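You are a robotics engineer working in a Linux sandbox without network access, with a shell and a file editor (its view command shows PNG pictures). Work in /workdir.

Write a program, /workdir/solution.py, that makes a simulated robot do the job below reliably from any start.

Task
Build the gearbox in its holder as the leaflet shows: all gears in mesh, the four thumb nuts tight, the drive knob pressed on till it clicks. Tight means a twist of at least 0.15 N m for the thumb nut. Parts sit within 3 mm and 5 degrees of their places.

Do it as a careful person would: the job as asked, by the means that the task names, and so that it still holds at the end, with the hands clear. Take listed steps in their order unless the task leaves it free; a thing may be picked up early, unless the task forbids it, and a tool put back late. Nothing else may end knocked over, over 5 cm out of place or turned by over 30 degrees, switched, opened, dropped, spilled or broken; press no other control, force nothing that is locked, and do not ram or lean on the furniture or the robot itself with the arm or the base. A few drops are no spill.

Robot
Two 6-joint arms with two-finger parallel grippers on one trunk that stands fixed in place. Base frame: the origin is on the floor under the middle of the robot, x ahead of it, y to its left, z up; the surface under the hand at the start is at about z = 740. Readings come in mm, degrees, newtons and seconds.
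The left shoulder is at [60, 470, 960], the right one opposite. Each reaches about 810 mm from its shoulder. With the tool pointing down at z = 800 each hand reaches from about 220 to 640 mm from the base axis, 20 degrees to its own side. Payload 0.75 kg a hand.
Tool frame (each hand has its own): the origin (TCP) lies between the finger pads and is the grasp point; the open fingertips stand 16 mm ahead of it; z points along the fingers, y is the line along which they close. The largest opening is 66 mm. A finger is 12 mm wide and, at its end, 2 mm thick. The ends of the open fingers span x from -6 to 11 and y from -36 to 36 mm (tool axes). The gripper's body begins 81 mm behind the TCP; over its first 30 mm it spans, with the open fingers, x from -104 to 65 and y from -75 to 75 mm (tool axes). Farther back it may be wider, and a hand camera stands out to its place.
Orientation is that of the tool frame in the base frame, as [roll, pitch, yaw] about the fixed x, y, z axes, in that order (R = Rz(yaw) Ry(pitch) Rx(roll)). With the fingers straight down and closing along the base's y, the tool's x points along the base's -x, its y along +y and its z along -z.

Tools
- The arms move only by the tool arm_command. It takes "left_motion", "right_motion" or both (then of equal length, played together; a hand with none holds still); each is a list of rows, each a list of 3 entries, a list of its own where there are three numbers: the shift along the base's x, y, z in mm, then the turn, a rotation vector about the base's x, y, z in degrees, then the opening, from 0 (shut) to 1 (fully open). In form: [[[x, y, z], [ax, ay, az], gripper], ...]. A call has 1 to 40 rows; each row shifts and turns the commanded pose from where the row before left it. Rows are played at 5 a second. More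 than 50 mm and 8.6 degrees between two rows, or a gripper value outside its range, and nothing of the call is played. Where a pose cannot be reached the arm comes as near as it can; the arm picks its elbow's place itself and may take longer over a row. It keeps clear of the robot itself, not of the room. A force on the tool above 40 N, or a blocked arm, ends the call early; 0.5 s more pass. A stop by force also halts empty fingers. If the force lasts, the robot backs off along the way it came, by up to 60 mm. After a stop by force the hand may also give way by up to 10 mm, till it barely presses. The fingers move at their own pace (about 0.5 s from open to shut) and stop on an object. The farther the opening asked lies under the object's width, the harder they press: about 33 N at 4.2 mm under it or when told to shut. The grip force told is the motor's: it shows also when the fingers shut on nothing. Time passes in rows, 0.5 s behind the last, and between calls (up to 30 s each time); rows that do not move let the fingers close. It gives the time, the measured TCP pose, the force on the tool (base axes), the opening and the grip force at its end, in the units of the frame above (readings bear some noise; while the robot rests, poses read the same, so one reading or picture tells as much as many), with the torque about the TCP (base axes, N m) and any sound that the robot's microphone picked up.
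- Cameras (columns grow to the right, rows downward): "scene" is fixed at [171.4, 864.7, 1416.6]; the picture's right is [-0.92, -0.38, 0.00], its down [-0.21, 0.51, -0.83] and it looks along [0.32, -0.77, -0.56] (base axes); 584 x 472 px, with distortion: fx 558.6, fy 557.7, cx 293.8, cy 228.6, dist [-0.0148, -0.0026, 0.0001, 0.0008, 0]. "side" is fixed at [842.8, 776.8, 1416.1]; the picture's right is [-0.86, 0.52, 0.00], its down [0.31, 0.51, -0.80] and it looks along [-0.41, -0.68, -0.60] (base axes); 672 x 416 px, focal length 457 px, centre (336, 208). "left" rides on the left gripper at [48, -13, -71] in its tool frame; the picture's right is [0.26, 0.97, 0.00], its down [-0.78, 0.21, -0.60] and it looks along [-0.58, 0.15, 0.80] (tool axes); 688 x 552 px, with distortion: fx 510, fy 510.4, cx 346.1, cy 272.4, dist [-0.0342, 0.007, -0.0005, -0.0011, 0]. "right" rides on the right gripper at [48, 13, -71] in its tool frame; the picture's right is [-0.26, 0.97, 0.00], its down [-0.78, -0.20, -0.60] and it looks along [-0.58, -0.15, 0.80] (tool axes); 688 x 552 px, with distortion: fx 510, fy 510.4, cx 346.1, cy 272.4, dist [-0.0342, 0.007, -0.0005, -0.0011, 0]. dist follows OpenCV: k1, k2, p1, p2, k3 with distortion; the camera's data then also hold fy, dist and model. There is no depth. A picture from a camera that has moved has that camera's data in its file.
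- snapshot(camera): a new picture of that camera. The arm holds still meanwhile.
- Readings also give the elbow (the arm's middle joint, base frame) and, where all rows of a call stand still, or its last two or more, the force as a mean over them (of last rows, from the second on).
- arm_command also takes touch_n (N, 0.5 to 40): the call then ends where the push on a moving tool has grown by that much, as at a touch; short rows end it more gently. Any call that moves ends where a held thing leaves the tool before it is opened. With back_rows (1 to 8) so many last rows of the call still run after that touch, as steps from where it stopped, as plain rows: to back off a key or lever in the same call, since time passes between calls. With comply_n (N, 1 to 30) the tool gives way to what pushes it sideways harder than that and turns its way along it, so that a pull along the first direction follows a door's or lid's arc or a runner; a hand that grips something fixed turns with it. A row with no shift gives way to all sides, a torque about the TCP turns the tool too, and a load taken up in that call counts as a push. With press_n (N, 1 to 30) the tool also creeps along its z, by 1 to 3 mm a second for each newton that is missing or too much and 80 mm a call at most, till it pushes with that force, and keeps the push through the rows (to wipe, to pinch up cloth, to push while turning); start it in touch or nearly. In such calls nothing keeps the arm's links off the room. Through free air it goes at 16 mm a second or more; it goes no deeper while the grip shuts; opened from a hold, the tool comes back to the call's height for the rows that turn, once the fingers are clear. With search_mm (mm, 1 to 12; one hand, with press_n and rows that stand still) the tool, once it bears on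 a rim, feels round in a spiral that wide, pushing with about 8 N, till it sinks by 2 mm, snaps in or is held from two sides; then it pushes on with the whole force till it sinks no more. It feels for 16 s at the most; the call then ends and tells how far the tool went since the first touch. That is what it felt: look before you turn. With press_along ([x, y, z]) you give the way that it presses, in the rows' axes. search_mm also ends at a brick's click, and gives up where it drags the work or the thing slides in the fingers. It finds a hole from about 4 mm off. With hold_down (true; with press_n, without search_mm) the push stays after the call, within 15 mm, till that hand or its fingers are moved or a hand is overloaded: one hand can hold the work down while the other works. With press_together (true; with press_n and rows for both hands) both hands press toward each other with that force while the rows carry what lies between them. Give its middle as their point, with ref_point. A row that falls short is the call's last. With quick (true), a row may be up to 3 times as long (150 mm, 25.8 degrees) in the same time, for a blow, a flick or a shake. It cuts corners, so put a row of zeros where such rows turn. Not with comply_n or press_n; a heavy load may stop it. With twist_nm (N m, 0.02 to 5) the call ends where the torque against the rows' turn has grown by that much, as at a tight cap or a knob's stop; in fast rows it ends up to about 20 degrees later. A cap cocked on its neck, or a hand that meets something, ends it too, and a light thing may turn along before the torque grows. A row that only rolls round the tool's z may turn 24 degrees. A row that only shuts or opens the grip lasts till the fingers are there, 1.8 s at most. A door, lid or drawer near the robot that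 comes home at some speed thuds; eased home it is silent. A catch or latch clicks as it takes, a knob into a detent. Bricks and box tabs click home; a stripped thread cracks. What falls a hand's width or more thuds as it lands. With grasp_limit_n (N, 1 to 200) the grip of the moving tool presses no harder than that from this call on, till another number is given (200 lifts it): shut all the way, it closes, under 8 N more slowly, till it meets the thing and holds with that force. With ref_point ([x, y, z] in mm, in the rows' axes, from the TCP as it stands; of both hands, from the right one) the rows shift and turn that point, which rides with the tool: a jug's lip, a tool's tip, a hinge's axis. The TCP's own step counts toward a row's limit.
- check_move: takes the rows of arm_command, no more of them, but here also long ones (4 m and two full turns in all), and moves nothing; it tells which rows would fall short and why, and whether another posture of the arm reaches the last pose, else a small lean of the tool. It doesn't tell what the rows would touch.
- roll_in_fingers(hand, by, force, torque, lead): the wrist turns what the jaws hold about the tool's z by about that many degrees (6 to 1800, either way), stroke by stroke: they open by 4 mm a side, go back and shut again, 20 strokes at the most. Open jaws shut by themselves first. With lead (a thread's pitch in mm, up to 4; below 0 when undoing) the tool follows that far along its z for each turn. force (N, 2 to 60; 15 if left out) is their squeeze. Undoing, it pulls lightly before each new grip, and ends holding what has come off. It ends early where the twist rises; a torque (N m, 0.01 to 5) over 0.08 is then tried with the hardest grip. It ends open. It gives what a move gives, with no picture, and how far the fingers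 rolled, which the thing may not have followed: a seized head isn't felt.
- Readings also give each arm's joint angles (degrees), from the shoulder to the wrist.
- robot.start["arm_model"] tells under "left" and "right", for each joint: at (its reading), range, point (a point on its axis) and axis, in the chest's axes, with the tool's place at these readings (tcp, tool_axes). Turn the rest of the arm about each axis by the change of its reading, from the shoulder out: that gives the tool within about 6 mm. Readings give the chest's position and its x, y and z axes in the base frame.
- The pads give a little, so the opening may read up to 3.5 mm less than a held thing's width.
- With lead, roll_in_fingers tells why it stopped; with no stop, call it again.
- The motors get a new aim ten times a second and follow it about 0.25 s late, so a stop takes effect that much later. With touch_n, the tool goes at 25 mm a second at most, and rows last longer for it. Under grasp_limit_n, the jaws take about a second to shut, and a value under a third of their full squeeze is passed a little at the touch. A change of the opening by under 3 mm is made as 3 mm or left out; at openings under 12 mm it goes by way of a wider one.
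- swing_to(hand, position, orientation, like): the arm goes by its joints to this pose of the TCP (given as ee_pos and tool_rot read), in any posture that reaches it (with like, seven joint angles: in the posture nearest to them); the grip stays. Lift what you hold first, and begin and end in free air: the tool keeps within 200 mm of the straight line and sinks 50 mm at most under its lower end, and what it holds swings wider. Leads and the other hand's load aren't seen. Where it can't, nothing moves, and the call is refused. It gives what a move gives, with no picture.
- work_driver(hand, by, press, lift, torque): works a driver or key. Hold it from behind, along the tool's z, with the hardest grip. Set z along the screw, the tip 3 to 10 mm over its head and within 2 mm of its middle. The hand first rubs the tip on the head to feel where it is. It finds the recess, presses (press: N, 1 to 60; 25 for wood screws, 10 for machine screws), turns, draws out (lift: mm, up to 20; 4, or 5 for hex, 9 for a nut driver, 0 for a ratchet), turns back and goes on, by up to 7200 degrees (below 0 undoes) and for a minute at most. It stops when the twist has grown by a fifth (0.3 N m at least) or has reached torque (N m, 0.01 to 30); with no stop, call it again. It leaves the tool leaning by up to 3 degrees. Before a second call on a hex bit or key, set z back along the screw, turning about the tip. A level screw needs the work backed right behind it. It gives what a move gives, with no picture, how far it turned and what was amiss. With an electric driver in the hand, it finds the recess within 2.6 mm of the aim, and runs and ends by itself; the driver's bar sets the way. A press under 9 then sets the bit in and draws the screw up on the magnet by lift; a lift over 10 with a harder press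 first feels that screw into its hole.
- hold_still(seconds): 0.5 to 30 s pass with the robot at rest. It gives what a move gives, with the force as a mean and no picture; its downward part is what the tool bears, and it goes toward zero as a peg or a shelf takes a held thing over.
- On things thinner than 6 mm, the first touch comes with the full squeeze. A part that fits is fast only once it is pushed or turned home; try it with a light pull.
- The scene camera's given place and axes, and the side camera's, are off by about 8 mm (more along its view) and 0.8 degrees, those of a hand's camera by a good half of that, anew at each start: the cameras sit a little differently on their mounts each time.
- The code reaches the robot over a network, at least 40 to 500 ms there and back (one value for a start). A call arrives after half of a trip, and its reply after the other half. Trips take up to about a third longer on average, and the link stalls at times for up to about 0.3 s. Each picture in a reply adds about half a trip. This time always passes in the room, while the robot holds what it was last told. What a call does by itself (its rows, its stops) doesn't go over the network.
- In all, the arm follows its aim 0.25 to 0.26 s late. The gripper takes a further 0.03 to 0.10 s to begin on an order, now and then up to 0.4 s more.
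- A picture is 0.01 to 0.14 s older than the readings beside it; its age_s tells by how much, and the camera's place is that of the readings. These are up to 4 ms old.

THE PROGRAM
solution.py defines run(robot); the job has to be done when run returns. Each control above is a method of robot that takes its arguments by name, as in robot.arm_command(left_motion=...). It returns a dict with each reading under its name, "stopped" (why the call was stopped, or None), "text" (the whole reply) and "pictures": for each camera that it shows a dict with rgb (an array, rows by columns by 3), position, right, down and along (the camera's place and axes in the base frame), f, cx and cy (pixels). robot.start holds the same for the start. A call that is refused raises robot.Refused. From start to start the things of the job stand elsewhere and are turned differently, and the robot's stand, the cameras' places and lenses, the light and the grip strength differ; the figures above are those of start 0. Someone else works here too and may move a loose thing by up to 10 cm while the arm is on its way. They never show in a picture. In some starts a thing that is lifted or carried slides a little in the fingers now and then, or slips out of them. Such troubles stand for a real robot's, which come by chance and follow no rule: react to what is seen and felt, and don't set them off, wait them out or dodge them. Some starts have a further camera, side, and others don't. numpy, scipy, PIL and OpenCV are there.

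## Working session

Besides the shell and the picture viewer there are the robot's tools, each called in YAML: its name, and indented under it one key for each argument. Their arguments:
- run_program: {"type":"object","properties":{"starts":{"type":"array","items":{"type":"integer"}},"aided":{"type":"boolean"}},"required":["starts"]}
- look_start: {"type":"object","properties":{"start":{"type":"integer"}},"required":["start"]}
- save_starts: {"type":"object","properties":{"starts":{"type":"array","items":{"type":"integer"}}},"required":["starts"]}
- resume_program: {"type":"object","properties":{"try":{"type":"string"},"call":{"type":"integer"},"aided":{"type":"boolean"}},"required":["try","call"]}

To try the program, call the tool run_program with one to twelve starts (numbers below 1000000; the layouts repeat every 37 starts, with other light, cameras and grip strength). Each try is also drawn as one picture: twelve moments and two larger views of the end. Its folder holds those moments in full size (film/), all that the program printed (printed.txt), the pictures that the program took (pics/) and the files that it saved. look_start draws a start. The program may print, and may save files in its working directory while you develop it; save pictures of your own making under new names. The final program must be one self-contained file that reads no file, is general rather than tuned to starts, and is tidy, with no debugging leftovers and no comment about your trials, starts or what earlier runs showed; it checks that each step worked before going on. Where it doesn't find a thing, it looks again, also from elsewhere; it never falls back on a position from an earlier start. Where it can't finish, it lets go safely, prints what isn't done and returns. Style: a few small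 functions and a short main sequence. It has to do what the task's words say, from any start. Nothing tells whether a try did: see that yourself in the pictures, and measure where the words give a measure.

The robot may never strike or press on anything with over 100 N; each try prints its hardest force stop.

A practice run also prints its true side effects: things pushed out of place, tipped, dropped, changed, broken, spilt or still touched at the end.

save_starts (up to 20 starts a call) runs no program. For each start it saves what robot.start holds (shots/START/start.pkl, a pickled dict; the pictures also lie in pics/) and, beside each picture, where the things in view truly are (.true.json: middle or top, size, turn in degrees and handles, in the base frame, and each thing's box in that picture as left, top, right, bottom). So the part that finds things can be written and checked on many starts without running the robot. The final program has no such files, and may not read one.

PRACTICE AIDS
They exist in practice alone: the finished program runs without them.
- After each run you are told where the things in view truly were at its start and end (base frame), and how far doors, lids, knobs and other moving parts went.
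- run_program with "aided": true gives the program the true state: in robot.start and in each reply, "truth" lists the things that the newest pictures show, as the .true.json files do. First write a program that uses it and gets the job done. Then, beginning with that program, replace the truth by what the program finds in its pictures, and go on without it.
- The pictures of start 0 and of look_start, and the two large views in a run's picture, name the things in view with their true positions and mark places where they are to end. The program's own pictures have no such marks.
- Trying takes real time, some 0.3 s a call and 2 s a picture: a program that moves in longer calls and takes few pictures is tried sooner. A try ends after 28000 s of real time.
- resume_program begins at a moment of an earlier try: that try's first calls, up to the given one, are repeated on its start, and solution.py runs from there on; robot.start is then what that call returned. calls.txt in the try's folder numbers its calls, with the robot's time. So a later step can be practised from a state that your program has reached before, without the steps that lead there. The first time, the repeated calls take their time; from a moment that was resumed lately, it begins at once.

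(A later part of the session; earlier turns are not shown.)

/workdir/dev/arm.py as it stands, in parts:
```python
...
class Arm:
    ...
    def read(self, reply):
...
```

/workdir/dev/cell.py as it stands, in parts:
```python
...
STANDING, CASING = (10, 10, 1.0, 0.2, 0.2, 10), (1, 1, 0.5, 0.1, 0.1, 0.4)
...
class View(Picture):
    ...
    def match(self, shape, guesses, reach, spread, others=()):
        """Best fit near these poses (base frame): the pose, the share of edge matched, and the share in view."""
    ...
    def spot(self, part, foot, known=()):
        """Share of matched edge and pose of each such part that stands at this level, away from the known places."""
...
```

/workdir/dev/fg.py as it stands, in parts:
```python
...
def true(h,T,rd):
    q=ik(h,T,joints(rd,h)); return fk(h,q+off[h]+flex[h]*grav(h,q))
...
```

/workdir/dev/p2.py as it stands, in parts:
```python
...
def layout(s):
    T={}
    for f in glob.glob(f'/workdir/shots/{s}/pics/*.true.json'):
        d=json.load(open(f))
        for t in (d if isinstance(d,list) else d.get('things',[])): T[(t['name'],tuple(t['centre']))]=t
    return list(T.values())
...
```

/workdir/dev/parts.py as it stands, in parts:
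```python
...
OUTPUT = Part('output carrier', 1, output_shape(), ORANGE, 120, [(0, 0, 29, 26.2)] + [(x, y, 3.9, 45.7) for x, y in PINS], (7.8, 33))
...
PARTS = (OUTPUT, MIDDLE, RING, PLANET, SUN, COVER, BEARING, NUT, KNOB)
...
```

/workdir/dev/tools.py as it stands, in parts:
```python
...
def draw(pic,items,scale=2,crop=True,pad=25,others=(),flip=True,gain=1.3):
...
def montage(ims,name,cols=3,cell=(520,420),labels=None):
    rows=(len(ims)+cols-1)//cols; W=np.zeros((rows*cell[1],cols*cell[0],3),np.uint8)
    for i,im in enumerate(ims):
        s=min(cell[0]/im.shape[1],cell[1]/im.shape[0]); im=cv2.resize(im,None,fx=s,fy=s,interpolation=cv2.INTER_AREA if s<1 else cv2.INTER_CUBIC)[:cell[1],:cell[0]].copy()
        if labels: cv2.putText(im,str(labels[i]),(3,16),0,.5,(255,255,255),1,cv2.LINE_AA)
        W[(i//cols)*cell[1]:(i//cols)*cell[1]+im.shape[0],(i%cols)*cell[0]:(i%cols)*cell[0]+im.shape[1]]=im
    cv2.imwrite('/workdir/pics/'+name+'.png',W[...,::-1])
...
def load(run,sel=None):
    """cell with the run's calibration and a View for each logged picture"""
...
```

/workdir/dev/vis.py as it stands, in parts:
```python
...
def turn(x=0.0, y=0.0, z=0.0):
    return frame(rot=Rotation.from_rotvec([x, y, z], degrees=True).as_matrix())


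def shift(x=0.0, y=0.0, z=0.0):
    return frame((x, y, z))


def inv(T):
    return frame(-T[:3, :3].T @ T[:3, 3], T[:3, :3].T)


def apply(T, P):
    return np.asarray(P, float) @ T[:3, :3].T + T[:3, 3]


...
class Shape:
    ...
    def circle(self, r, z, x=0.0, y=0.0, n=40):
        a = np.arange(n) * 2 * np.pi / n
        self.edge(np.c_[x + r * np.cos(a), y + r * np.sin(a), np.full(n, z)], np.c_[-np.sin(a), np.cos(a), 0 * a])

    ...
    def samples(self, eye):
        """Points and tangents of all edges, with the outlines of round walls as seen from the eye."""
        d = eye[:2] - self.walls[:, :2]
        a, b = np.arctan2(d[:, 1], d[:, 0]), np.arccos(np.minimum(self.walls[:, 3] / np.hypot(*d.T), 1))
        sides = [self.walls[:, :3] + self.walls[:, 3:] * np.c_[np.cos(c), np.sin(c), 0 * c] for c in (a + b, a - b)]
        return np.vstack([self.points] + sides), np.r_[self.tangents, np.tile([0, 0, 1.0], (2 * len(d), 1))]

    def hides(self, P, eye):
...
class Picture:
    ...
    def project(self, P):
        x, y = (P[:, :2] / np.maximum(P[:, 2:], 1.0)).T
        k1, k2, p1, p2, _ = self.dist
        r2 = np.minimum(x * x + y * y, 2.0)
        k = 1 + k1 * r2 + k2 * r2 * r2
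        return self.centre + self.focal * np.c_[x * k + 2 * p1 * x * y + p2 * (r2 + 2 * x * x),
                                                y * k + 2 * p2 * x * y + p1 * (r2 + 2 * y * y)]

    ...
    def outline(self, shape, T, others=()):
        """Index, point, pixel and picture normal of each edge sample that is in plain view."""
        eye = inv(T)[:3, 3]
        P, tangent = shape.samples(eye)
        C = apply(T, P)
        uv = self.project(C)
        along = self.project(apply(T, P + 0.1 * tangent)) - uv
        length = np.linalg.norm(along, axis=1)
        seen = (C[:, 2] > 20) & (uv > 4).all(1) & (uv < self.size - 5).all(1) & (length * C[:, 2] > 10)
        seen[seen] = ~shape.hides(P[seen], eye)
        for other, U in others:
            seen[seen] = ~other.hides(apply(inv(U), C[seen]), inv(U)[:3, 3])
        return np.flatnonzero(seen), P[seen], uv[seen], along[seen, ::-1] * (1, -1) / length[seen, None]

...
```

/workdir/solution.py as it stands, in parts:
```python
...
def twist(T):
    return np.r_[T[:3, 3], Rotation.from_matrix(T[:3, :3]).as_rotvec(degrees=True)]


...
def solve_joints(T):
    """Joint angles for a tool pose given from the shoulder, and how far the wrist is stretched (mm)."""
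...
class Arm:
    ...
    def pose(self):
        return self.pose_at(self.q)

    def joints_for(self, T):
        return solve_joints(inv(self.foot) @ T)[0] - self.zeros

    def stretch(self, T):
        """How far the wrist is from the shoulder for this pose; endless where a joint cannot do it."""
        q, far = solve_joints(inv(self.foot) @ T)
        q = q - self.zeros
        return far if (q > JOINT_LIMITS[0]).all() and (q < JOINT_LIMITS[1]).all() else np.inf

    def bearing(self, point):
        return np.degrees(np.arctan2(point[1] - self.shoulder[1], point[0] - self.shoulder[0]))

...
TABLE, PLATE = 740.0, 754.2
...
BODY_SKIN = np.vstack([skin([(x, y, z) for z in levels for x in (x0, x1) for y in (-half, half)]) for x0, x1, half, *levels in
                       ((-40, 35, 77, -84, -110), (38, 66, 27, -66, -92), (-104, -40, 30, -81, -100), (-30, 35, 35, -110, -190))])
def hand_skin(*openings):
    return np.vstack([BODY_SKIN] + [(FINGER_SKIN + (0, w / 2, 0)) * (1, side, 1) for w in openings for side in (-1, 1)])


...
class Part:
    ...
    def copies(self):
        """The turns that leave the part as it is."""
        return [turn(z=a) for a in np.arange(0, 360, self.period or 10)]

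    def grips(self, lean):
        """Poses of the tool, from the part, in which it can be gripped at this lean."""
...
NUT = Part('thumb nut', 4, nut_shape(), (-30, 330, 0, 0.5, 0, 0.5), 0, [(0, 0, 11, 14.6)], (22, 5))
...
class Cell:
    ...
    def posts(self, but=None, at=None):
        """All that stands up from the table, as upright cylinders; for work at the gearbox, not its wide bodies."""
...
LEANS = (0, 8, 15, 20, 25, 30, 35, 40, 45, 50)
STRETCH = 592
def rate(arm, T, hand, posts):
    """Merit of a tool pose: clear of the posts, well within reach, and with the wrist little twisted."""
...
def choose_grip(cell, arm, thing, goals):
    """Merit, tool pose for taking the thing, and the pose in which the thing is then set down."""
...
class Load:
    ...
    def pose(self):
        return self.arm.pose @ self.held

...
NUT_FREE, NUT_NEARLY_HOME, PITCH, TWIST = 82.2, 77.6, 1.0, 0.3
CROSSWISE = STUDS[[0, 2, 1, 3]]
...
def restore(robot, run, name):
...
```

```bash
cd /workdir/dev; cat mock.py p2.py v8.py exp16.py; ls /workdir/shots | tr '\n' ' '; ls /workdir/runs/021_start7 /workdir/runs/021_start7/pics | head -30
```

```text
import sys
exec(open('../solution.py').read())
import os; os.chdir('/tmp')
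class Fake:
    class Refused(Exception): pass
    def __init__(s):
        s.start=pickle.load(open('/workdir/shots/0/start.pkl','rb')); s.r=dict(s.start); s.t=0; s.A={n:Arm(s,n) for n in('left','right')}
        s.cmd={n:a.command for n,a in s.A.items()}
    def follow(s,n):
        a=s.A[n]; aim=solve_joints(inv(shift(*a.shoulder))@s.cmd[n])[0]
        for _ in range(2):
            mid=aim-(a.aim_for(a.q,np.zeros(6))-a.q); band=a.aim_for(a.q,np.ones(6))-a.at_ease(); a.q=np.clip(a.q,mid-band,mid+band)
        T=a.motor_pose(a.q); q=a.q*a.signs
        s.r.update({n+'_ee_pos':T[:3,3].tolist(),n+'_tool_rot':Rotation.from_matrix(T[:3,:3]).as_euler('xyz',degrees=True).tolist(),n+'_joint angles':[q[0],q[1],0,*q[2:]]})
    def out(s): s.t+=.7; return {**s.r,'time':s.t,'stopped':None,'text':'time'}
    def swing_to(s,hand,position,orientation,like):
        s.cmd[hand]=frame(position,Rotation.from_euler('xyz',orientation,degrees=True).as_matrix()); s.follow(hand); return s.out()
    def arm_command(s,left_motion=None,right_motion=None,**o):
        n='left' if left_motion else 'right'; rows=left_motion or right_motion; assert len(rows)<=40
        for p,r,g in rows:
            assert np.linalg.norm(p)<=50*(1+2*o.get('quick',0)) and np.linalg.norm(r)<=8.6*(1+2*o.get('quick',0))
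            s.cmd[n]=frame(s.cmd[n][:3,3]+np.round(p,1),(turn(*np.round(r,2))@s.cmd[n])[:3,:3]); s.follow(n); s.t+=.2; s.r[n+'_width']=max(g*66,40)
        return s.out()
    def snapshot(s,camera):
        a=s.A[camera]; C=a.motor_pose(a.q)@a.given_mount
        return {'pictures':{camera:{**s.start['pictures'][camera],'position':C[:3,3],'right':C[:3,0],'down':C[:3,1],'along':C[:3,2]}}}
Picture.fit=lambda s,shape,T,*a,**k:(T,.9,np.eye(6))
View.match=lambda s,shape,G,*a:(G[0],.9,1)
_r=restore
def restore(robot,run,name):
    c=_r(robot,run,name)
    for a in c.arms: a.read(robot.start); a.aim=a.at_ease(); a.anchored=False
    return c

_s=Arm.sink
def sink(s,depth,toward=None,push=0,shake=0):
    if push: s.heard.append('snap'); return False
    return _s(s,depth,toward,push,shake)
Arm.sink=sink
_t=turn_nut
def turn_nut(arm,axis,by,**o):
    f,ok=_t(arm,axis,by,**o); return (.4 if by==15 and np.random.rand()<.2 else f),True
def survey(c):
    d=restore(c.arms[0].robot,sys.argv[1],'survey'); c.__dict__.update(d.__dict__)
run(Fake())
from tools import *
from plan import *
import time,json,glob,sys
class Rb: start=pickle.load(open('/workdir/shots/0/start.pkl','rb'))
N={p.name:p for p in PARTS}; N['gearbox cover']=COVER
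def layout(s):
    T={}
    for f in glob.glob(f'/workdir/shots/{s}/pics/*.true.json'):
        d=json.load(open(f))
        for t in (d if isinstance(d,list) else d.get('things',[])): T[(t['name'],tuple(t['centre']))]=t
    return list(T.values())
if __name__=='__main__':
  for t in layout(0)[:2]: print(t)
  print({t['name'] for s in range(37) for t in layout(s)})
from tools import *
from cell import *
import sys
sel=list(eval(sys.argv[2])); c,V,D=load(sys.argv[1],sel)
ims=[];lab=[]; pad=int(sys.argv[3]) if len(sys.argv)>3 else 70
for i in sel:
    v=V[i]; F=[(shape_of(s),T) for s,T in v.log.get('fits',[])]
    if len(sys.argv)>4: F=F[:int(sys.argv[4])]
    ims.append(draw(v,F,3,pad=pad,others=[v.fingers]) if F else show(v)); lab.append(f"{i} {v.tag} c{v.log['call']}")
n=len(ims); cols=1 if n==1 else 2 if n<=4 else 3 if n<=9 else 4
montage(ims,'a',cols,(1400//cols,1120//cols) if n>1 else (900,720),lab)
def turn_nut(arm, axis, by, down):
    start = arm.pose
    poses = [shift(*axis) @ turn(z=-by * t) @ shift(*-axis) @ shift(z=-down * (0.5 + t / 2)) @ start for t in np.linspace(0, 1, int(by / 7.5) + 2)[1:]]
    aims = arm.aims_along(poses)[0]
    arm.play(aims + aims[-1:])
    tz = arm.moment @ arm.pose[:3, 2] / arm.pose[2, 2]
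    say('  turned %d' % by, twist(inv(poses[-1]) @ arm.pose), 'z %.1f' % (apply(arm.pose, PAD)[2] - PLATE), 'w', arm.width, arm.reply[arm.name + '_grip_force'], arm.reply[arm.name + '_contact_force'], arm.moment, 'tz %.2f' % tz, 't', arm.reply['time'])
    return tz

def start_thread(load):
    arm, centre = load.arm, load.pose[:3, 3]
    hand, posts = hand_skin(22, 29), load.cell.posts(load.thing)
    by = next((a - 10 for a in range(10, 231, 10) if rate(arm, shift(*centre) @ turn(z=-a) @ shift(*-centre) @ arm.pose, hand, posts) < -20), 230)
    say('  foot', load.pose[2, 3] - PLATE)
    turn_nut(arm, centre, by, 2)
    say('  foot', load.pose[2, 3] - PLATE)
    load.look()
    say('  foot', load.pose[2, 3] - PLATE)
    load.let_go()

def tighten(c, nut, S, rounds, force):
    hand, posts = hand_skin(22, 36), c.posts(nut)
    axis = S[:3, 3]
    (merit, poses), lean, arm = max(((best_stroke(arm, [shift(*axis[:2], PLATE + 78) @ copy @ NUT.grips(lean)[0] for copy in NUT.copies()], hand, posts), lean, arm) for arm in c.arms for lean in LEANS), key=lambda w: w[0][0] - w[1] / 12)
    say('  strokes', arm.name, merit, lean, len(poses)); c.use(arm)
    lift = lambda: shift(z=nut.pose[2, 3] - PLATE - 78)
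    c.travel(arm, shift(z=20) @ lift() @ poses[0], opening=36); arm.move(lift() @ poses[0], speed=5)
    tight = 0
    for k in range(rounds):
        if k < 4 or k % 2 == 0 or tight:
            T = see(c, View(arm), nut, [nut.pose], 12, SEATED)
            if T is None: say('nut lost'); return
            nut.pose = upright(T); say('  nut at', twist(inv(S) @ T))
        if tight >= 2: break
        say('  before', twist(inv(lift() @ poses[0]) @ arm.pose))
        arm.grip(0, grasp_limit_n=force + 8 * tight)
        tight += turn_nut(arm, axis, 10 * len(poses) - 10, 1) > 0.15
        arm.grip(36)
        aims = arm.aims_along([lift() @ T for T in poses[::-1][1:]])[0]
        arm.play(aims + aims[-1:])
    arm.move(shift(z=30) @ arm.pose, speed=10, settle=False)

def press_knob(load):
    arm = load.arm
    for push in (6, 12, 18, 24, 29):
        arm.sink(2, push=push); say('  press', push, twist(inv(load.cell.holder) @ load.pose), arm.reply[arm.name + '_contact_force'], arm.width)
    arm.play(2 * [arm.at_ease()]); say('  ease', twist(inv(load.cell.holder) @ load.pose), arm.push)
    load.look()
    load.let_go()

def run(robot):
    robot = Counted(robot); c = restore(robot, '017_start12', 'cover 1'); H = c.holder
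    global TRIES; TRIES = 3
    try:
        c.register(c.watch(c.arms[c.busy == 'right'], apply(H, (0, 0, 90))))
        try: install(c, steps(c)[-1])
        except Unfinished as e: say(e)
        for k, rounds in ((1, 14), (3, 9)):
            try:
                S = H @ shift(*STUDS[k], 82)
                n = install(c, Step(NUT, lambda: [S], [2.3], 1.2, -1, start_thread))
                tighten(c, n, S, rounds, 15); mark(c, 'tight %d' % k)
            except (Unfinished, Setback) as e: say(e)
        c.register(c.watch(c.arms[0], apply(H, (0, 0, 90))))
        install(c, Step(KNOB, lambda: [shift(*c.core.pose[:2, 3], PLATE + 87)], [12.7], 10.5, 0, press_knob))
    finally: dump(c)
0 1 10 11 12 13 14 15 16 17 18 19 2 20 21 22 23 24 25 26 27 28 29 3 30 31 32 33 34 35 36 4 5 6 7 8 9 /workdir/runs/021_start7:
calls.txt
film
film.png
log.pkl
marks.pkl
pics
printed.txt
solution.py

/workdir/runs/021_start7/pics:
000_left.json
000_left.png
000_right.json
000_right.png
000_scene.json
000_scene.png
000_side.json
000_side.png
010_left.json
010_left.png
013_left.json
013_left.png
015_left.json
015_left.png
018_left.json
018_left.png
020_left.json
020_left.png
023_left.json
```

```bash
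cd /workdir/dev; grep -E "^(missing|\('|[0-9]+ \[)" ../runs/021_start7/printed.txt ../runs/021_start5/printed.txt | cut -c1-700; cat > q1.py <<'E'
from tools import *
from cell import *
from p2 import layout
import sys
run=sys.argv[1]; s=int(run.split('start')[1])
for t in layout(s): print(t['name'],t['centre'],end='; ')
print()
c,V,D=load(run,range(18))
P=np.array(eval(sys.argv[2])); ims=[];lab=[]
for i,v in enumerate(V[:18]):
    uv=v.project(apply(inv(v.camera),[P]))[0]
    if (uv>0).all() and (uv<v.size).all():
        print(i,uv.round(),[(round(m,2),T[:3,3]) for p in PARTS if p.name==sys.argv[3] for foot in p.feet for m,T in v.spot(p,foot)])
        im=v.rgb.copy(); cv2.circle(im,tuple(uv.astype(int)),4,(255,0,255),-1); ims.append(im[::-1,::-1]); lab.append(i)
montage(ims,'a',2,(688,552),lab)
E
python3 q1.py 021_start7 "(299,286,760)" "output carrier"
```

```text
../runs/021_start7/printed.txt:22 [ 431.46  102.66  754.2    -0.     -0.   -179.82] 5.005588680967613
../runs/021_start7/printed.txt:missing 17
../runs/021_start7/printed.txt:('mid', [496, 222]) ('rin', [488, 516]) ('rin', [329, 457]) ('pla', [327, -17]) ('pla', [288, 176]) ('pla', [300, -72]) ('pla', [548, 99]) ('pla', [278, -311]) ('pla', [380, -9]) ('sun', [412, 224]) ('cov', [404, -96]) ('bal', [307, -169]) ('thu', [240, 21]) ('thu', [349, 216]) ('thu', [472, -16]) ('thu', [213, 220]) ('dri', [568, -236])
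../runs/021_start5/printed.txt:21 [480.43  46.52 754.2    0.     0.   179.78] 4.459773382264262
../runs/021_start5/printed.txt:missing 17
../runs/021_start5/printed.txt:('out', [434, 254]) ('mid', [325, 224]) ('rin', [318, 398]) ('rin', [592, 294]) ('pla', [344, 63]) ('pla', [389, -80]) ('pla', [330, 144]) ('pla', [335, -140]) ('pla', [310, -218]) ('pla', [576, -55]) ('sun', [478, 420]) ('cov', [520, -152]) ('thu', [273, 157]) ('thu', [489, 176]) ('thu', [361, -7]) ('thu', [502, -274]) ('dri', [399, -257]) ('bal', [411, -378])
output carrier [299.0, 286.0, 763.0]; middle carrier [495.0, 218.0, 764.0]; sun gear [411.0, 222.0, 766.0]; ring gear [329.0, 455.0, 755.0]; planet gear [547.0, 96.0, 750.0]; planet gear [325.0, -19.0, 750.0]; planet gear [275.0, -313.0, 750.0]; ring gear [488.0, 514.0, 755.0]; planet gear [379.0, -11.0, 750.0]; planet gear [286.0, 175.0, 750.0]; planet gear [298.0, -74.0, 750.0]; gearbox cover [402.0, -99.0, 753.0]; ball bearing [304.0, -171.0, 759.0]; thumb nut [471.0, -19.0, 747.0]; thumb nut [238.0, 19.0, 747.0]; thumb nut [213.0, 219.0, 747.0]; 
3 [ 78. 197.] []
5 [286. 268.] [(np.float64(0.51), array([300.31, 288.29, 739.97]))]
7 [543.  28.] []
8 [478. 253.] []
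```

View /workdir/pics/a.png

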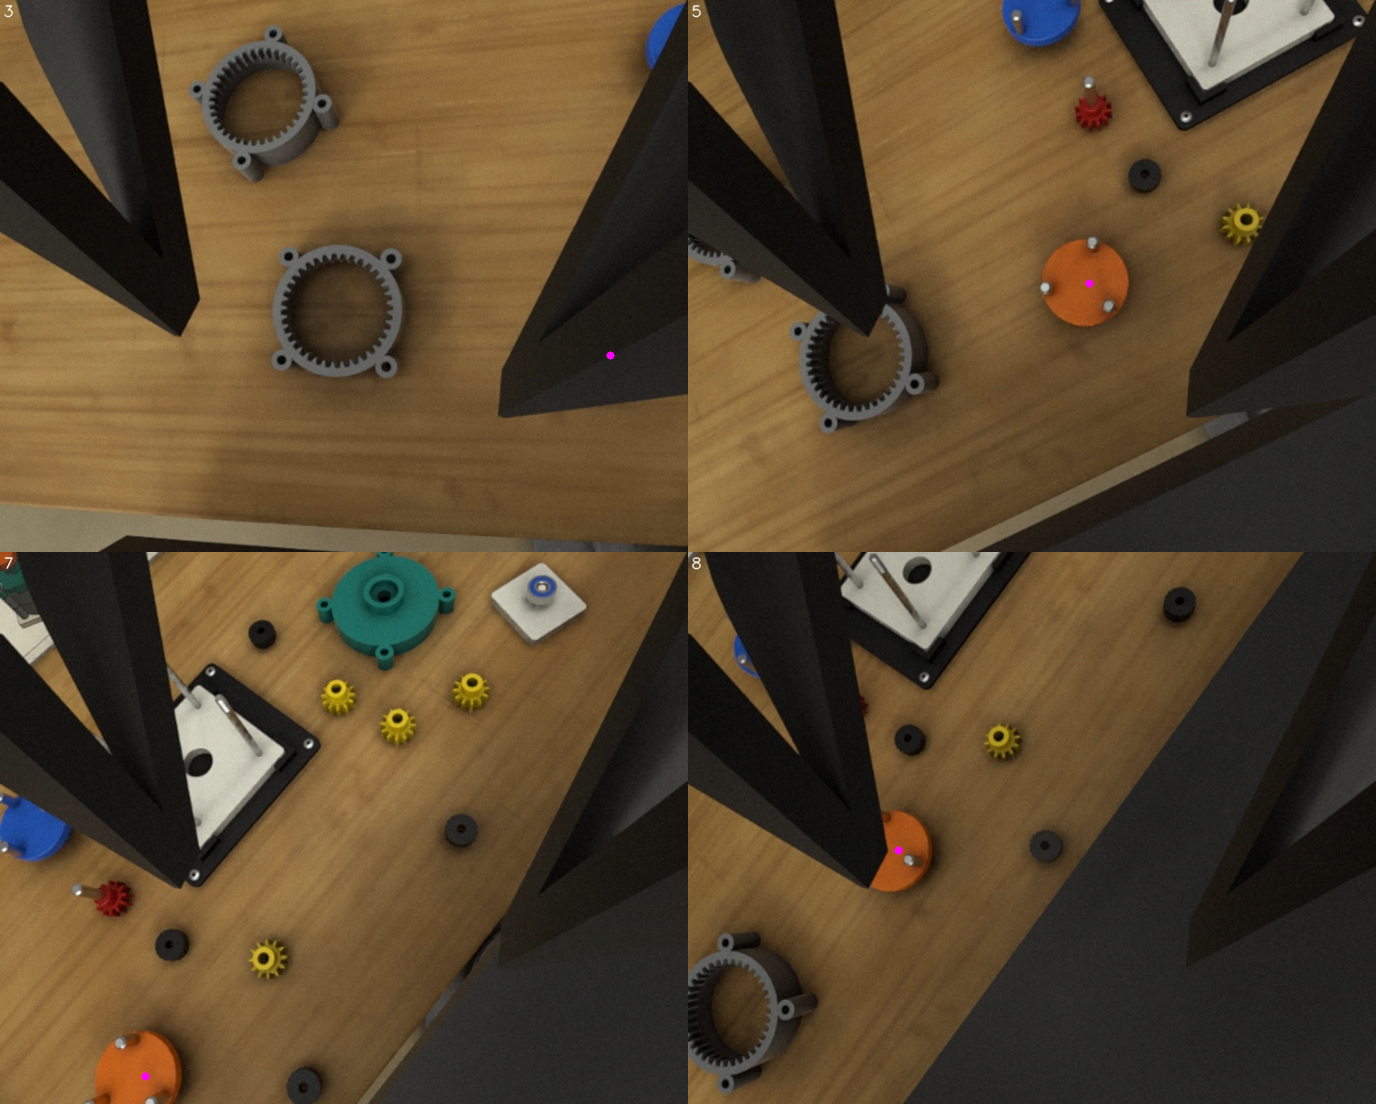

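```bash
cd /workdir/dev; cat > q2.py <<'E'
from tools import *
from cell import *
c,V,D=load('021_start7',[5]); v=V[5]
T,share,seen=v.match(OUTPUT.shape,[shift(300,288,740)@turn(z=a) for a in range(0,120,6)],17,STANDING); print(share,seen)
im=draw(v,[(OUTPUT.shape,inv(v.camera)@T)],6)
cv2.imwrite('/workdir/pics/b.png',im[...,::-1])
E
python3 q2.py;  python3 q1.py 021_start5 "(411,-378,760)" "ball bearing"
```

```text
0.6648648648648648 0.7551020408163265
output carrier [433.0, 257.0, 763.0]; middle carrier [323.0, 228.0, 764.0]; sun gear [478.0, 423.0, 766.0]; ring gear [317.0, 401.0, 755.0]; planet gear [329.0, 148.0, 750.0]; planet gear [389.0, -76.0, 750.0]; planet gear [344.0, 67.0, 750.0]; ring gear [591.0, 297.0, 755.0]; planet gear [576.0, -51.0, 750.0]; planet gear [310.0, -215.0, 750.0]; planet gear [336.0, -137.0, 750.0]; gearbox cover [520.0, -149.0, 753.0]; ball bearing [411.0, -375.0, 759.0]; thumb nut [490.0, 178.0, 747.0]; thumb nut [272.0, 160.0, 747.0]; thumb nut [361.0, -6.0, 747.0]; 
12 [416. 377.] [(np.float64(0.67), array([ 411.37, -377.97,  755.95])), (np.float64(0.63), array([ 416.79, -376.96,  740.13]))]
14 [164. 335.] []
```

View /workdir/pics/a.png

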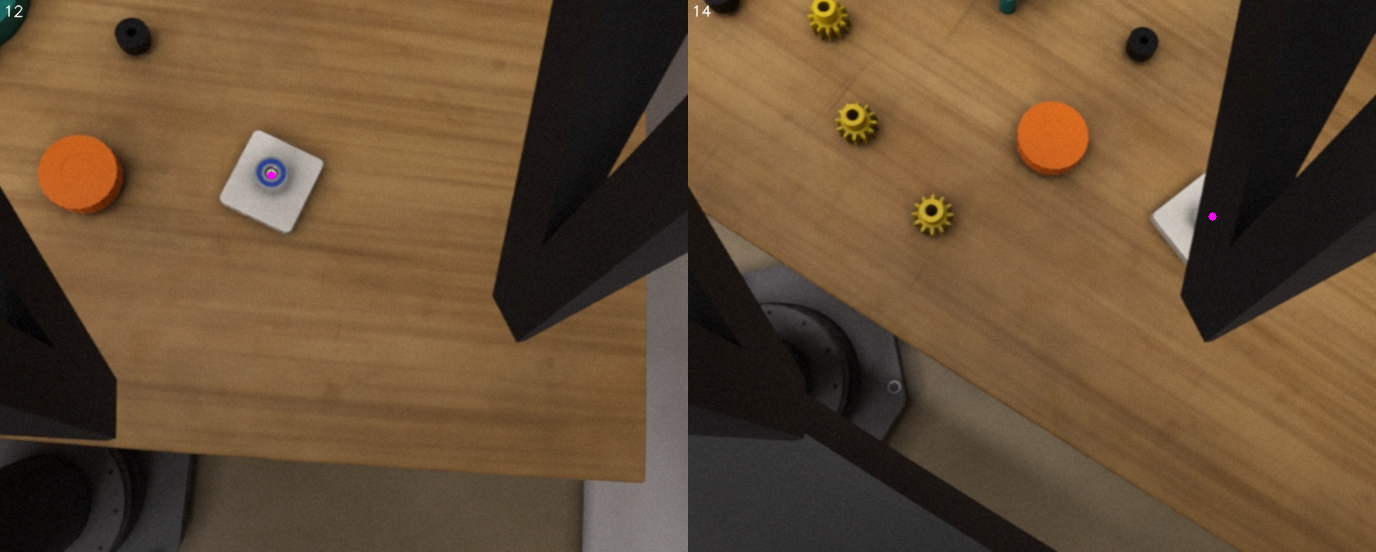

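View /workdir/pics/b.png

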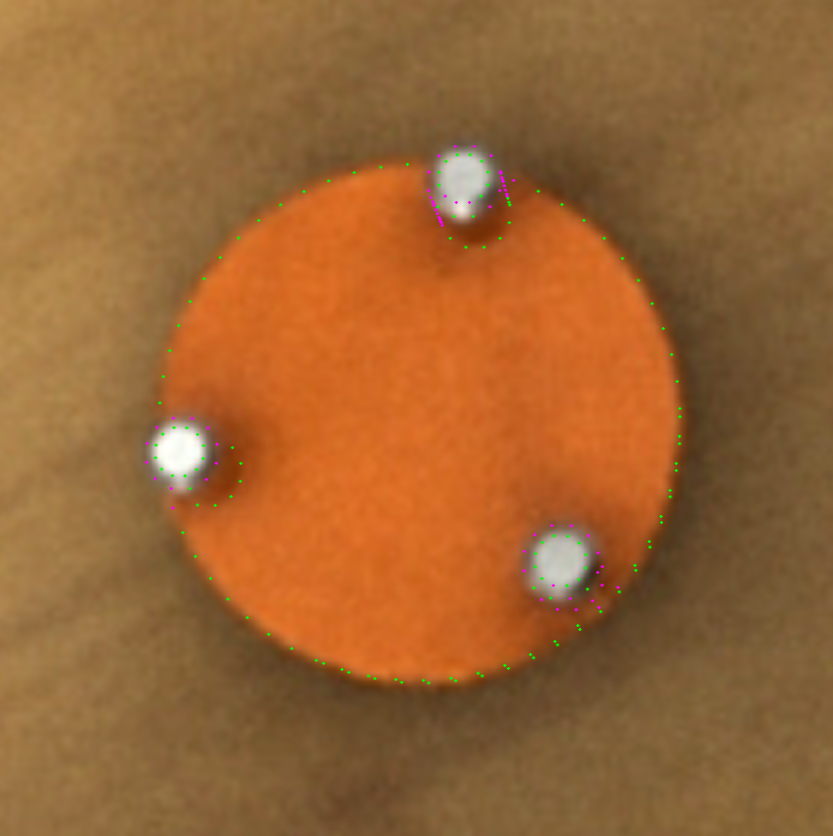

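```bash
cd /workdir/dev; cp -r /workdir/dev /workdir/dev_021; python3 - <<'E'
import re
s=open('vis.py').read()
s=s.replace('''        """Points and tangents of all edges, with the outlines of round walls as seen from the eye."""''','''        """Points and tangents of the edges, with the outlines of round walls, that the eye does not see end on."""''')
s=s.replace('''        return np.vstack([self.points] + sides), np.r_[self.tangents, np.tile([0, 0, 1.0], (2 * len(d), 1))]
''','''        P, tangent = np.vstack([self.points] + sides), np.r_[self.tangents, np.tile([0, 0, 1.0], (2 * len(d), 1))]
        across = np.abs(((P - eye) * tangent).sum(1)) < 0.98 * np.linalg.norm(P - eye, axis=1)
        return P[across], tangent[across]
''')
s=s.replace(" & (uv < self.size - 5).all(1) & (length * C[:, 2] > 10)"," & (uv < self.size - 5).all(1)")
open('vis.py','w').write(s)
E
cat > q3.py <<'E'
from tools import *
from cell import *
from p2 import layout,N
import sys
for s in (1,2,3,5,6,7,14,27):
    run=f'021_start{s}'; c,V,D=load(run,range(18)); V=V[:18]
    st=pickle.loads(pickle.load(open(f'/workdir/runs/{run}/marks.pkl','rb'))['survey'])
    tr=[(n,T[:2,3]) for n,T,b in st['things']]+[('output carrier',np.array((299,286)))]*(s==7)
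    best={}; false=[]
    for p in PARTS:
        for v in V:
            for foot in p.feet:
                for m,T in v.spot(p,foot):
                    k=[i for i,(n,x) in enumerate(tr) if n==p.name and np.linalg.norm(x-T[:2,3])<9]
                    if k: best[k[0]]=max(best.get(k[0],0),m)
                    else: false.append((p.name[:3],round(m,2),T[:2,3].round().tolist()))
    print(s,[(tr[i][0][:3],round(float(best.get(i,0)),2)) for i in range(len(tr)) if best.get(i,0)<.8],'FALSE',[(a,float(b),x) for a,b,x in false],flush=True)
E
time python3 q3.py
```

```text
1 [('mid', 0.76), ('rin', 0.79), ('rin', 0.74)] FALSE [('bal', 0.6, [370.0, -295.0])]
2 [] FALSE [('bal', 0.66, [379.0, -140.0])]
3 [('out', 0.78), ('sun', 0.78)] FALSE []
5 [('rin', 0.69), ('bal', 0.67)] FALSE [('thu', 0.69, [499.0, -108.0])]
6 [] FALSE [('bal', 0.66, [401.0, -240.0])]
7 [('out', 0.67)] FALSE [('bal', 0.65, [312.0, -182.0]), ('thu', 0.44, [473.0, 549.0])]
14 [('out', 0.75)] FALSE [('bal', 0.62, [401.0, -261.0]), ('thu', 0.64, [532.0, -82.0])]
27 [('out', 0.73)] FALSE [('bal', 0.67, [269.0, -247.0])]
real	2m4.914s
user	2m9.723s
sys	0m0.883s
```

```bash
cd /workdir/dev; cat > q4.py <<'E'
exec(open('../solution.py').read())
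import sys
class Rb: start=pickle.load(open('/workdir/shots/0/start.pkl','rb'))
c=restore(Rb,'021_start3','down 2'); print(twist(c.holder))
for t in c.things:
    if t.part is NUT: print(t.built,t.pose[:3,3])
loose=[t for t in c.things if t.part is NUT and not t.built]
for stud in CROSSWISE[2:]:
    G=[c.holder@shift(*stud,NUT_FREE-.8)]; print(G[0][:3,3])
    for t in loose:
        print([choose_grip(c,a,t,G)[0] for a in c.arms])
    there=c.posts(loose[0],G[0]); narrow=hand_skin(22,29)
    for a in c.arms:
        for lean in LEANS:
            m=np.array([rate(a,G[0]@cp@NUT.grips(lean)[0],narrow,there) for cp in NUT.copies()])
            print(a.name,lean,''.join('.' if x==-np.inf else str(min(int(-x/3),9)) for x in m))
E
python3 q4.py
```

```text
[487.24  39.76 754.2    0.     0.   179.05]
False [589.73  16.08 740.09]
True [523.18  74.52 831.9 ]
True [451.31   4.99 831.8 ]
False [640.15  22.72 739.94]
[522.01   3.82 835.6 ]
[-inf, -inf]
[-inf, -inf]
left 0 ....................................
left 8 ....................................
left 15 ....................................
left 20 ....................................
left 25 ...........111111...................
left 30 ..........11111111..................
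left 35 .........1111111111.................
left 40 .........1111111111.................
left 45 ........211111111111................
left 50 ........221111111121................
right 0 ....................................
right 8 ....................................
right 15 ....................................
right 20 ....................................
right 25 .....................1111...........
right 30 ...................11111111.........
right 35 ...................111111111........
right 40 ..................1111111111........
right 45 ..................11111111111.......
right 50 ..................21111.11111.......
[452.48  75.69 835.6 ]
[-inf, -inf]
[-inf, -inf]
left 0 22221111111111111111111122222.......
left 8 3222111111111111111111112223........
left 15 ...2211111111111111111112...........
left 20 ...2211111111111111111122...........
left 25 ....21111111111111111112............
left 30 ....21111111111111111112............
left 35 ....21111111111111111112............
left 40 ....21111111111111111112............
left 45 .....11111111..111111112............
left 50 .....11111111...1111111.............
right 0 ....................................
right 8 ....................................
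right 15 ....................................
right 20 ....................................
right 25 ....................................
right 30 .....................111111.........
right 35 ....................11111111........
right 40 ...................1111111111.......
right 45 ...................1111111111.......
right 50 ...................1111111121.......
```

```bash
cd /workdir/dev; cat > q5.py <<'E'
exec(open('../solution.py').read())
import sys
class Rb: start=pickle.load(open('/workdir/shots/0/start.pkl','rb'))
for mk in ('survey','ball bearing 1','down 2'):
  c=restore(Rb,'021_start3',mk); print(mk)
  loose=[t for t in c.things if t.part is NUT and not t.built and t.pose[0,3]>580]
  for t in loose:
    here=c.posts(t,t.pose); wide=hand_skin(22,36); print(t.pose[:3,3])
    for a in c.arms:
        for lean in LEANS+(55,60,70):
            o=''
            for cp in NUT.copies():
                T=t.pose@cp@NUT.grips(lean)[0]; m=rate(a,T,wide,here)
                st=max(a.stretch(T), a.stretch(shift(z=max(0, PLATE + 135 - T[2, 3])) @ T))
                o+=str(min(int(-m/3),9)) if m>-np.inf else '.' if st>603 else ',' if st>STRETCH else 't' if apply(T, BODY_SKIN)[:, 2].min() < TABLE + 8 else 'x'
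            if set(o)!={'.'}: print('  ',a.name,lean,o)
print([(t.part.name[:3],t.pose[:2,3].round()) for t in restore(Rb,'021_start3','survey').things])
E
python3 q5.py; cat > q6.py <<'E'
from p2 import *
P=np.array([(*t['centre'][:2],) for s in range(37) for t in layout(s) if t['centre'][2]<770])
d=np.hypot(P[:,0]-60,np.abs(P[:,1])-470); print(len(P),np.percentile(d,[0,50,90,95,99,100]),P.min(0),P.max(0))
for s in range(37):
    print(s,[(t['name'][:4],t['centre'][:2]) for t in layout(s) if np.hypot(t['centre'][0]-60,abs(t['centre'][1])-470)>670],end=' | ')
E
python3 q6.py
```

```text
survey
[589.73  16.08 740.09]
   left 35 ..............................,xxx..
   left 40 ..............................xxxxx.
   left 45 .............................xxxxxxx
   left 50 .............................xxx.xxx
   left 55 .............................ttt.ttt
   left 60 .............................t.....t
   right 45 ...xxx..............................
   right 50 ...xxx2.............................
   right 55 ..tt..t.............................
   right 60 ..t...t.............................
[640.15  22.72 739.94]
   left 50 ................................x...
   left 55 ...............................t.t..
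   left 60 ...............................t....
ball bearing 1
[589.73  16.08 740.09]
   left 35 ..............................,xxx..
   left 40 ..............................xxxxx.
   left 45 .............................xxxxxxx
   left 50 .............................xxx.xxx
   left 55 .............................ttt.ttt
   left 60 .............................t.....t
   right 45 ...xxx..............................
   right 50 ...xxxx.............................
   right 55 ..tt..t.............................
   right 60 ..t...t.............................
[640.15  22.72 739.94]
   left 50 ................................x...
   left 55 ...............................t.t..
   left 60 ...............................t....
down 2
[589.73  16.08 740.09]
   left 35 ..............................,xxx..
   left 40 ..............................xxxxx.
   left 45 .............................xxxxxxx
   left 50 .............................xxx.xxx
   left 55 .............................ttt.ttt
   left 60 .............................t.....t
   right 45 ...xxx..............................
   right 50 ...xxxx.............................
   right 55 ..tt..t.............................
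   right 60 ..t...t.............................
[640.15  22.72 739.94]
   left 50 ................................x...
   left 55 ...............................t.t..
   left 60 ...............................t....
[('out', array([528., 219.])), ('mid', array([408., 173.])), ('rin', array([456., 341.])), ('rin', array([329., 327.])), ('pla', array([280., 190.])), ('pla', array([ 355., -172.])), ('pla', array([ 453., -116.])), ('pla', array([371.,  55.])), ('pla', array([ 347., -426.])), ('pla', array([ 484., -364.])), ('sun', array([345., 412.])), ('cov', array([ 667., -252.])), ('bal', array([ 331., -275.])), ('thu', array([590.,  16.])), ('thu', array([ 561., -112.])), ('thu', array([530., 286.])), ('thu', array([640.,  23.])), ('dri', array([ 483., -277.]))]
592 [237.7  483.82 628.69 669.11 720.04 736.74] [ 198. -483.] [696. 607.]
0 [] | 1 [('gear', [608.0, -82.0])] | 2 [] | 3 [('thum', [634.0, 37.0])] | 4 [] | 5 [] | 6 [('plan', [646.0, -138.0])] | 7 [] | 8 [] | 9 [] | 10 [('plan', [690.0, -216.0])] | 11 [] | 12 [('thum', [608.0, 0.0])] | 13 [('plan', [696.0, 123.0]), ('gear', [550.0, -7.0])] | 14 [('thum', [684.0, 135.0])] | 15 [('midd', [629.0, 2.0])] | 16 [('thum', [642.0, 86.0])] | 17 [('gear', [577.0, -2.0])] | 18 [('plan', [606.0, -31.0]), ('thum', [606.0, 35.0])] | 19 [('thum', [598.0, 20.0])] | 20 [('plan', [609.0, -60.0])] | 21 [('plan', [618.0, -86.0])] | 22 [('plan', [671.0, -68.0]), ('thum', [619.0, -41.0])] | 23 [] | 24 [] | 25 [('plan', [578.0, -23.0])] | 26 [('thum', [638.0, -126.0])] | 27 [] | 28 [('thum', [580.0, 41.0])] | 29 [] | 30 [('thum', [606.0, 67.0])] | 31 [('plan', [654.0, 50.0])] | 32 [('gear', [581.0, -4.0])] | 33 [('sun ', [601.0, -61.0]), ('plan', [598.0, 41.0])] | 34 [] | 35 [('plan', [603.0, -26.0])] | 36 [('plan', [641.0, -45.0]), ('plan',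 [642.0, 38.0])] | 
```

```bash
cd /workdir/dev; python3 - <<'E'
import pickle,numpy as np
s=pickle.load(open('/workdir/shots/0/start.pkl','rb')); print(s['arm_model']['left']); print(s['arm_model']['right']['range'])
E
cat > q7.py <<'E'
exec(open('../solution.py').read())
class Rb: start=pickle.load(open('/workdir/shots/0/start.pkl','rb'))
c=restore(Rb,'021_start3','survey')
a=c.arms[0]; print(a.errors)
for P in ((589.7,16),(640.15,22.7)):
  for lean in (30,35,40,45,50,55):
    T=shift(*P,740)@turn(z=a.bearing(P))@NUT.grips(lean)[0]
    print(P,lean,a.joints_for(T),solve_joints(inv(a.foot)@T)[1],apply(T,BODY_SKIN)[:,2].min())
E
python3 q7.py
```

```text
{'at': [55.23, 32.66, 0.0, 61.96, 0.15, 86.2, 54.96], 'range': [[-175.0, 175.0], [-104.0, 70.0], [0.0, 0.0], [2.0, 178.0], [-175.0, 175.0], [-105.0, 126.0], [-175.0, 175.0]], 'point': [[60.0, 470.0, -48.0], [60.0, 470.0, 0.0], [60.0, 470.0, 0.0], [180.9, 295.8, 220.4], [294.6, 132.1, 204.3], [351.5, 50.2, 196.3], [350.4, 51.3, 91.5]], 'axis': [[0.0, 0.0, -1.0], [0.8214, 0.5703, 0.0], [0.0, 0.0, 0.0], [0.8214, 0.5703, 0.0], [-0.5685, 0.8187, 0.0805], [0.8213, 0.5705, -0.0026], [0.0103, -0.0103, 0.9999]], 'slides': [False, False, False, False, False, False, False], 'tcp': [349.5, 52.3, -3.5], 'tool_axes': [[-0.9999, 0.0037, 0.0096], [0.0038, 0.9999, 0.0103], [-0.0095, 0.0103, -0.9999]]}
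[[-175.0, 175.0], [-104.0, 70.0], [0.0, 0.0], [2.0, 178.0], [-175.0, 175.0], [-105.0, 126.0], [-175.0, 175.0]]
[-0.25  0.09 -0.5  -2.74 -3.61 -0.37  4.97  0.67  1.81  0.07  0.08  0.03 -0.19  0.48  0.26  0.1   0.18]
(589.7, 16) 30 [-40.38  69.86  33.75   2.81  50.2    0.33] 594.6943215940793 787.4738907314593
(589.7, 16) 35 [-40.37  64.93  45.74   2.83  38.14   0.31] 579.3540630739473 779.3782105111638
(589.7, 16) 40 [-40.37  62.07  53.94   2.86  27.8    0.27] 565.2148753392005 771.0208913507472
(589.7, 16) 45 [-40.37  60.35  60.19   2.93  18.27   0.21] 552.4817728699013 762.4655374953077
(589.7, 16) 50 [-40.37  59.49  65.08   3.2    9.24  -0.06] 541.3561617842342 753.7772603535491
(589.7, 16) 55 [ -40.37   59.32   68.89  181.94    6.61 -178.81] 532.0288543466786 745.0221829606452
(640.15, 22.7) 30 [-37.41  80.64  11.72   2.79  61.44   0.34] 629.5830332817063 787.4738907314593
(640.15, 22.7) 35 [-37.41  81.58  11.72   2.79  55.5    0.34] 614.214747141645 779.3782105111638
(640.15, 22.7) 40 [-37.41  74.82  27.63   2.81  41.36   0.32] 600.0293167631047 771.0208913507472
(640.15, 22.7) 45 [-37.41  69.88  40.21   2.84  28.71   0.29] 587.2253360722444 762.4655374953077
(640.15, 22.7) 50 [-37.41  67.55  47.85   2.9   18.4    0.23] 575.9973794012064 753.7772603535491
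(640.15, 22.7) 55 [-37.41  66.49  53.24   3.14   9.08  -0.01] 566.5296216241427 745.0221829606452
```

View /workdir/runs/021_start3/film.png

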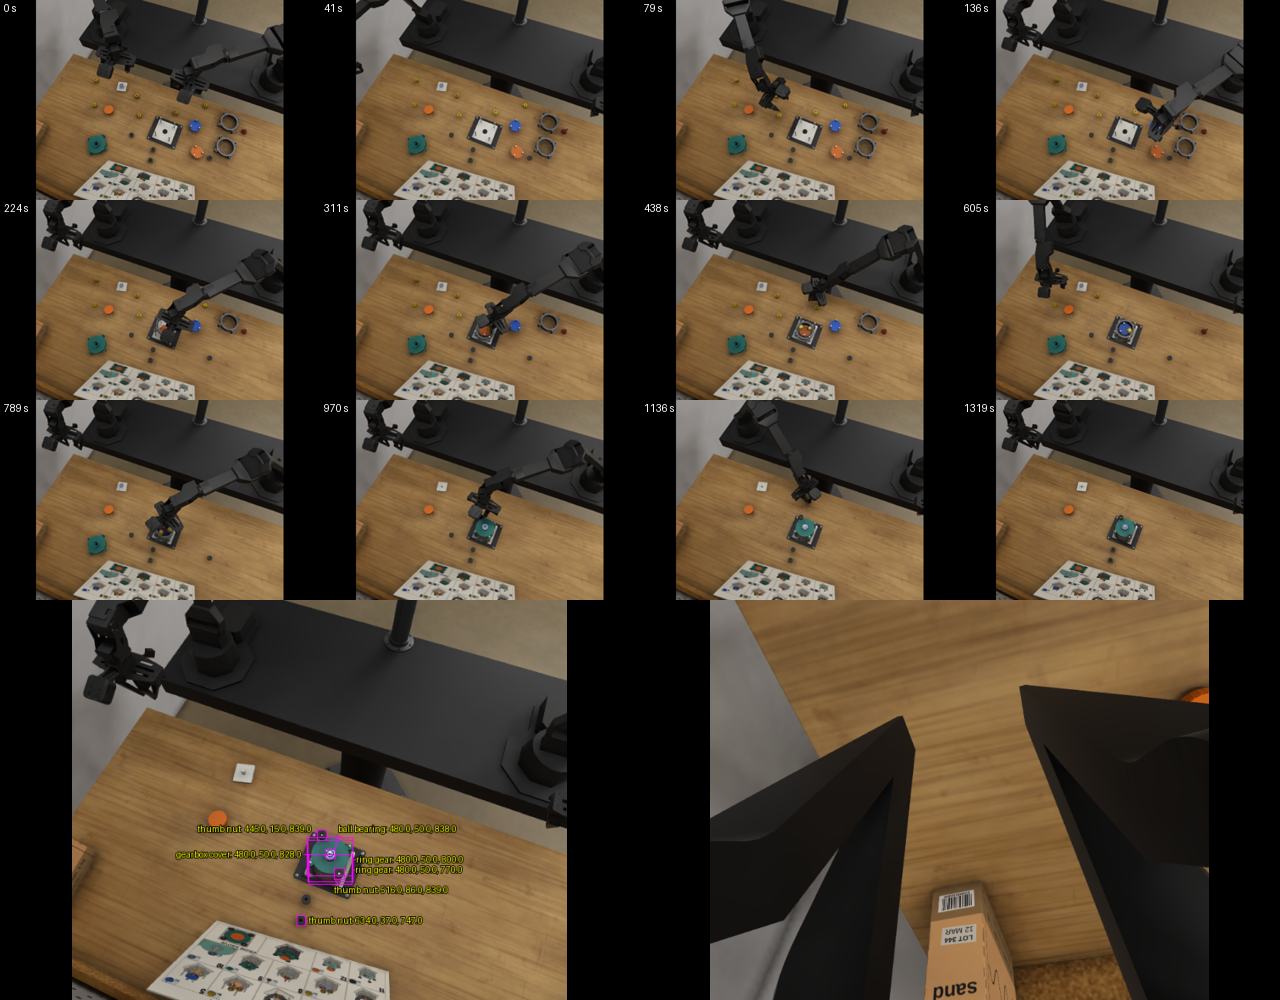

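```bash
cd /workdir/dev; python3 -c "
from p2 import *
print(layout(3)[0]); print(layout(3)[-1])
import glob; print(glob.glob('/workdir/shots/3/pics/*'))
print(json.load(open('/workdir/shots/3/pics/000_scene.true.json')))" | cut -c1-1500; grep -n "holder" /workdir/dev/p1.py | head; cat p1.py
```

```text
{'name': 'output carrier', 'centre': [518.0, 229.0, 763.0], 'size': [58.0, 58.0, 46.0], 'yaw': 8.0, 'tilt': 0, 'foot_top_z': [740.0, 786.0], 'box': [431, 312, 497, 386]}
{'name': 'thumb nut', 'centre': [634.0, 37.0, 747.0], 'size': [22.0, 22.0, 14.0], 'yaw': -9.0, 'tilt': 0, 'foot_top_z': [740.0, 754.0], 'box': [191, 357, 219, 384]}
['/workdir/shots/3/pics/000_scene.png', '/workdir/shots/3/pics/000_left.json', '/workdir/shots/3/pics/000_left.png', '/workdir/shots/3/pics/000_side.true.json', '/workdir/shots/3/pics/000_scene.json', '/workdir/shots/3/pics/000_scene.true.json', '/workdir/shots/3/pics/000_right.true.json', '/workdir/shots/3/pics/000_right.png', '/workdir/shots/3/pics/000_left.true.json', '/workdir/shots/3/pics/000_side.json', '/workdir/shots/3/pics/000_right.json', '/workdir/shots/3/pics/000_side.png']
{'time_s': 0.0, 'things': [{'name': 'output carrier', 'centre': [518.0, 229.0, 763.0], 'size': [58.0, 58.0, 46.0], 'yaw': 8.0, 'tilt': 0, 'foot_top_z': [740.0, 786.0], 'box': [365, 343, 396, 374]}, {'name': 'middle carrier', 'centre': [399.0, 180.0, 764.0], 'size': [58.0, 58.0, 49.0], 'yaw': 98.0, 'tilt': 0, 'foot_top_z': [740.0, 789.0], 'box': [362, 281, 389, 310]}, {'name': 'sun gear', 'centre': [332.0, 419.0, 766.0], 'size': [27.0, 27.0, 52.0], 'yaw': 154.0, 'tilt': 0, 'foot_top_z': [740.0, 792.0], 'box': [483, 304, 501, 318]}, {'name': 'ring gear', 'centre': [316.0, 334.0, 755.0], 'size': [88.0, 87.0, 30.0], 'yaw': -8.0, 'tilt': 0, 'foot_top_z': [740.0, 770.0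], 'box': [427, 263, 482, 316]}, {'name': 'planet gear', 'centre': [449.0, -106.0, 750.0], 'size': [27.0, 27.0, 21.0], 'yaw': -125.0, 'tilt': 0, 'foot_top_z': [740.0, 761.0], 'box': [238, 267, 250, 279]}, {'name': 'planet gear', 'centre': [363.0, 64.0, 750.0], 'size': [27.0, 27.0, 21.0], 'yaw': 155.0, 'tilt': 0, 'foot_top_z': [740.0, 761.0], 'box': [323, 259, 336, 273]}, {'name': 'planet gear', 'centre': [351.0, -164.0, 750.0], 'size': [27.0, 27.0, 21.0], 'yaw': 90.0, 'tilt': 0, 'foot_top_z': [740.0, 761.0], 'box': [232, 221, 244, 234]}, {'name': 'ring gear', 'centre': [444.0, 349.0, 755.0], 'size': [88.0, 87.0, 30.0], 'yaw': 175.0, 'tilt': 0, 'foot_top_z': [740.0, 770.0], 'box': [419, 319, 474, 376]}, {'name': 'planet gear', 'centre': [484.0, -353.0, 750.0], 'size': [27.0, 27.0, 21.0], 'yaw': -179.0, 'tilt': 0, 'foot
9:    print(c.note([v for v in V if v.tag=='sweep']), twist(c.holder))
10:    H=c.holder
from tools import *
from plan import *
import time
exec(open('devlog.py').read())
for run in ('014_start6','014_start12'):
    c=restore(None,run,'survey')
    cc,V,D=load(run)
    for v in V: v.arm=c.arms[v.arm.name=='right']
    print(c.note([v for v in V if v.tag=='sweep']), twist(c.holder))
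    H=c.holder
    for t in c.things:
        p=t.part
        goals={OUTPUT:[H@shift(z=-8.8)@turn(z=a) for a in range(0,120,15)],RING:[H],PLANET:[H@shift(24,0,17.3)],MIDDLE:[H@shift(z=17.3)],SUN:[H@shift(z=46.5)],COVER:[H@shift(z=59)],BEARING:[H@shift(z=78)],NUT:[H@shift(35.4,35.4,84)],KNOB:[H@shift(z=88)]}[p]
        out=[]
        for a in c.arms:
            t0=time.time(); m,pick,res=choose_grip(c,a,t,goals)
            out.append(f'{a.name} {m:.1f} '+(f'lean {180-tilt_of(pick):.0f} off {wrap(yaw_of(pick@turn(y=-180))-a.bearing(pick[:3,3])):.0f}' if pick is not None else '')+f' ({time.time()-t0:.1f}s)')
        print(p.name,t.pose[:2,3].round(),*out,sep=' | ')
```

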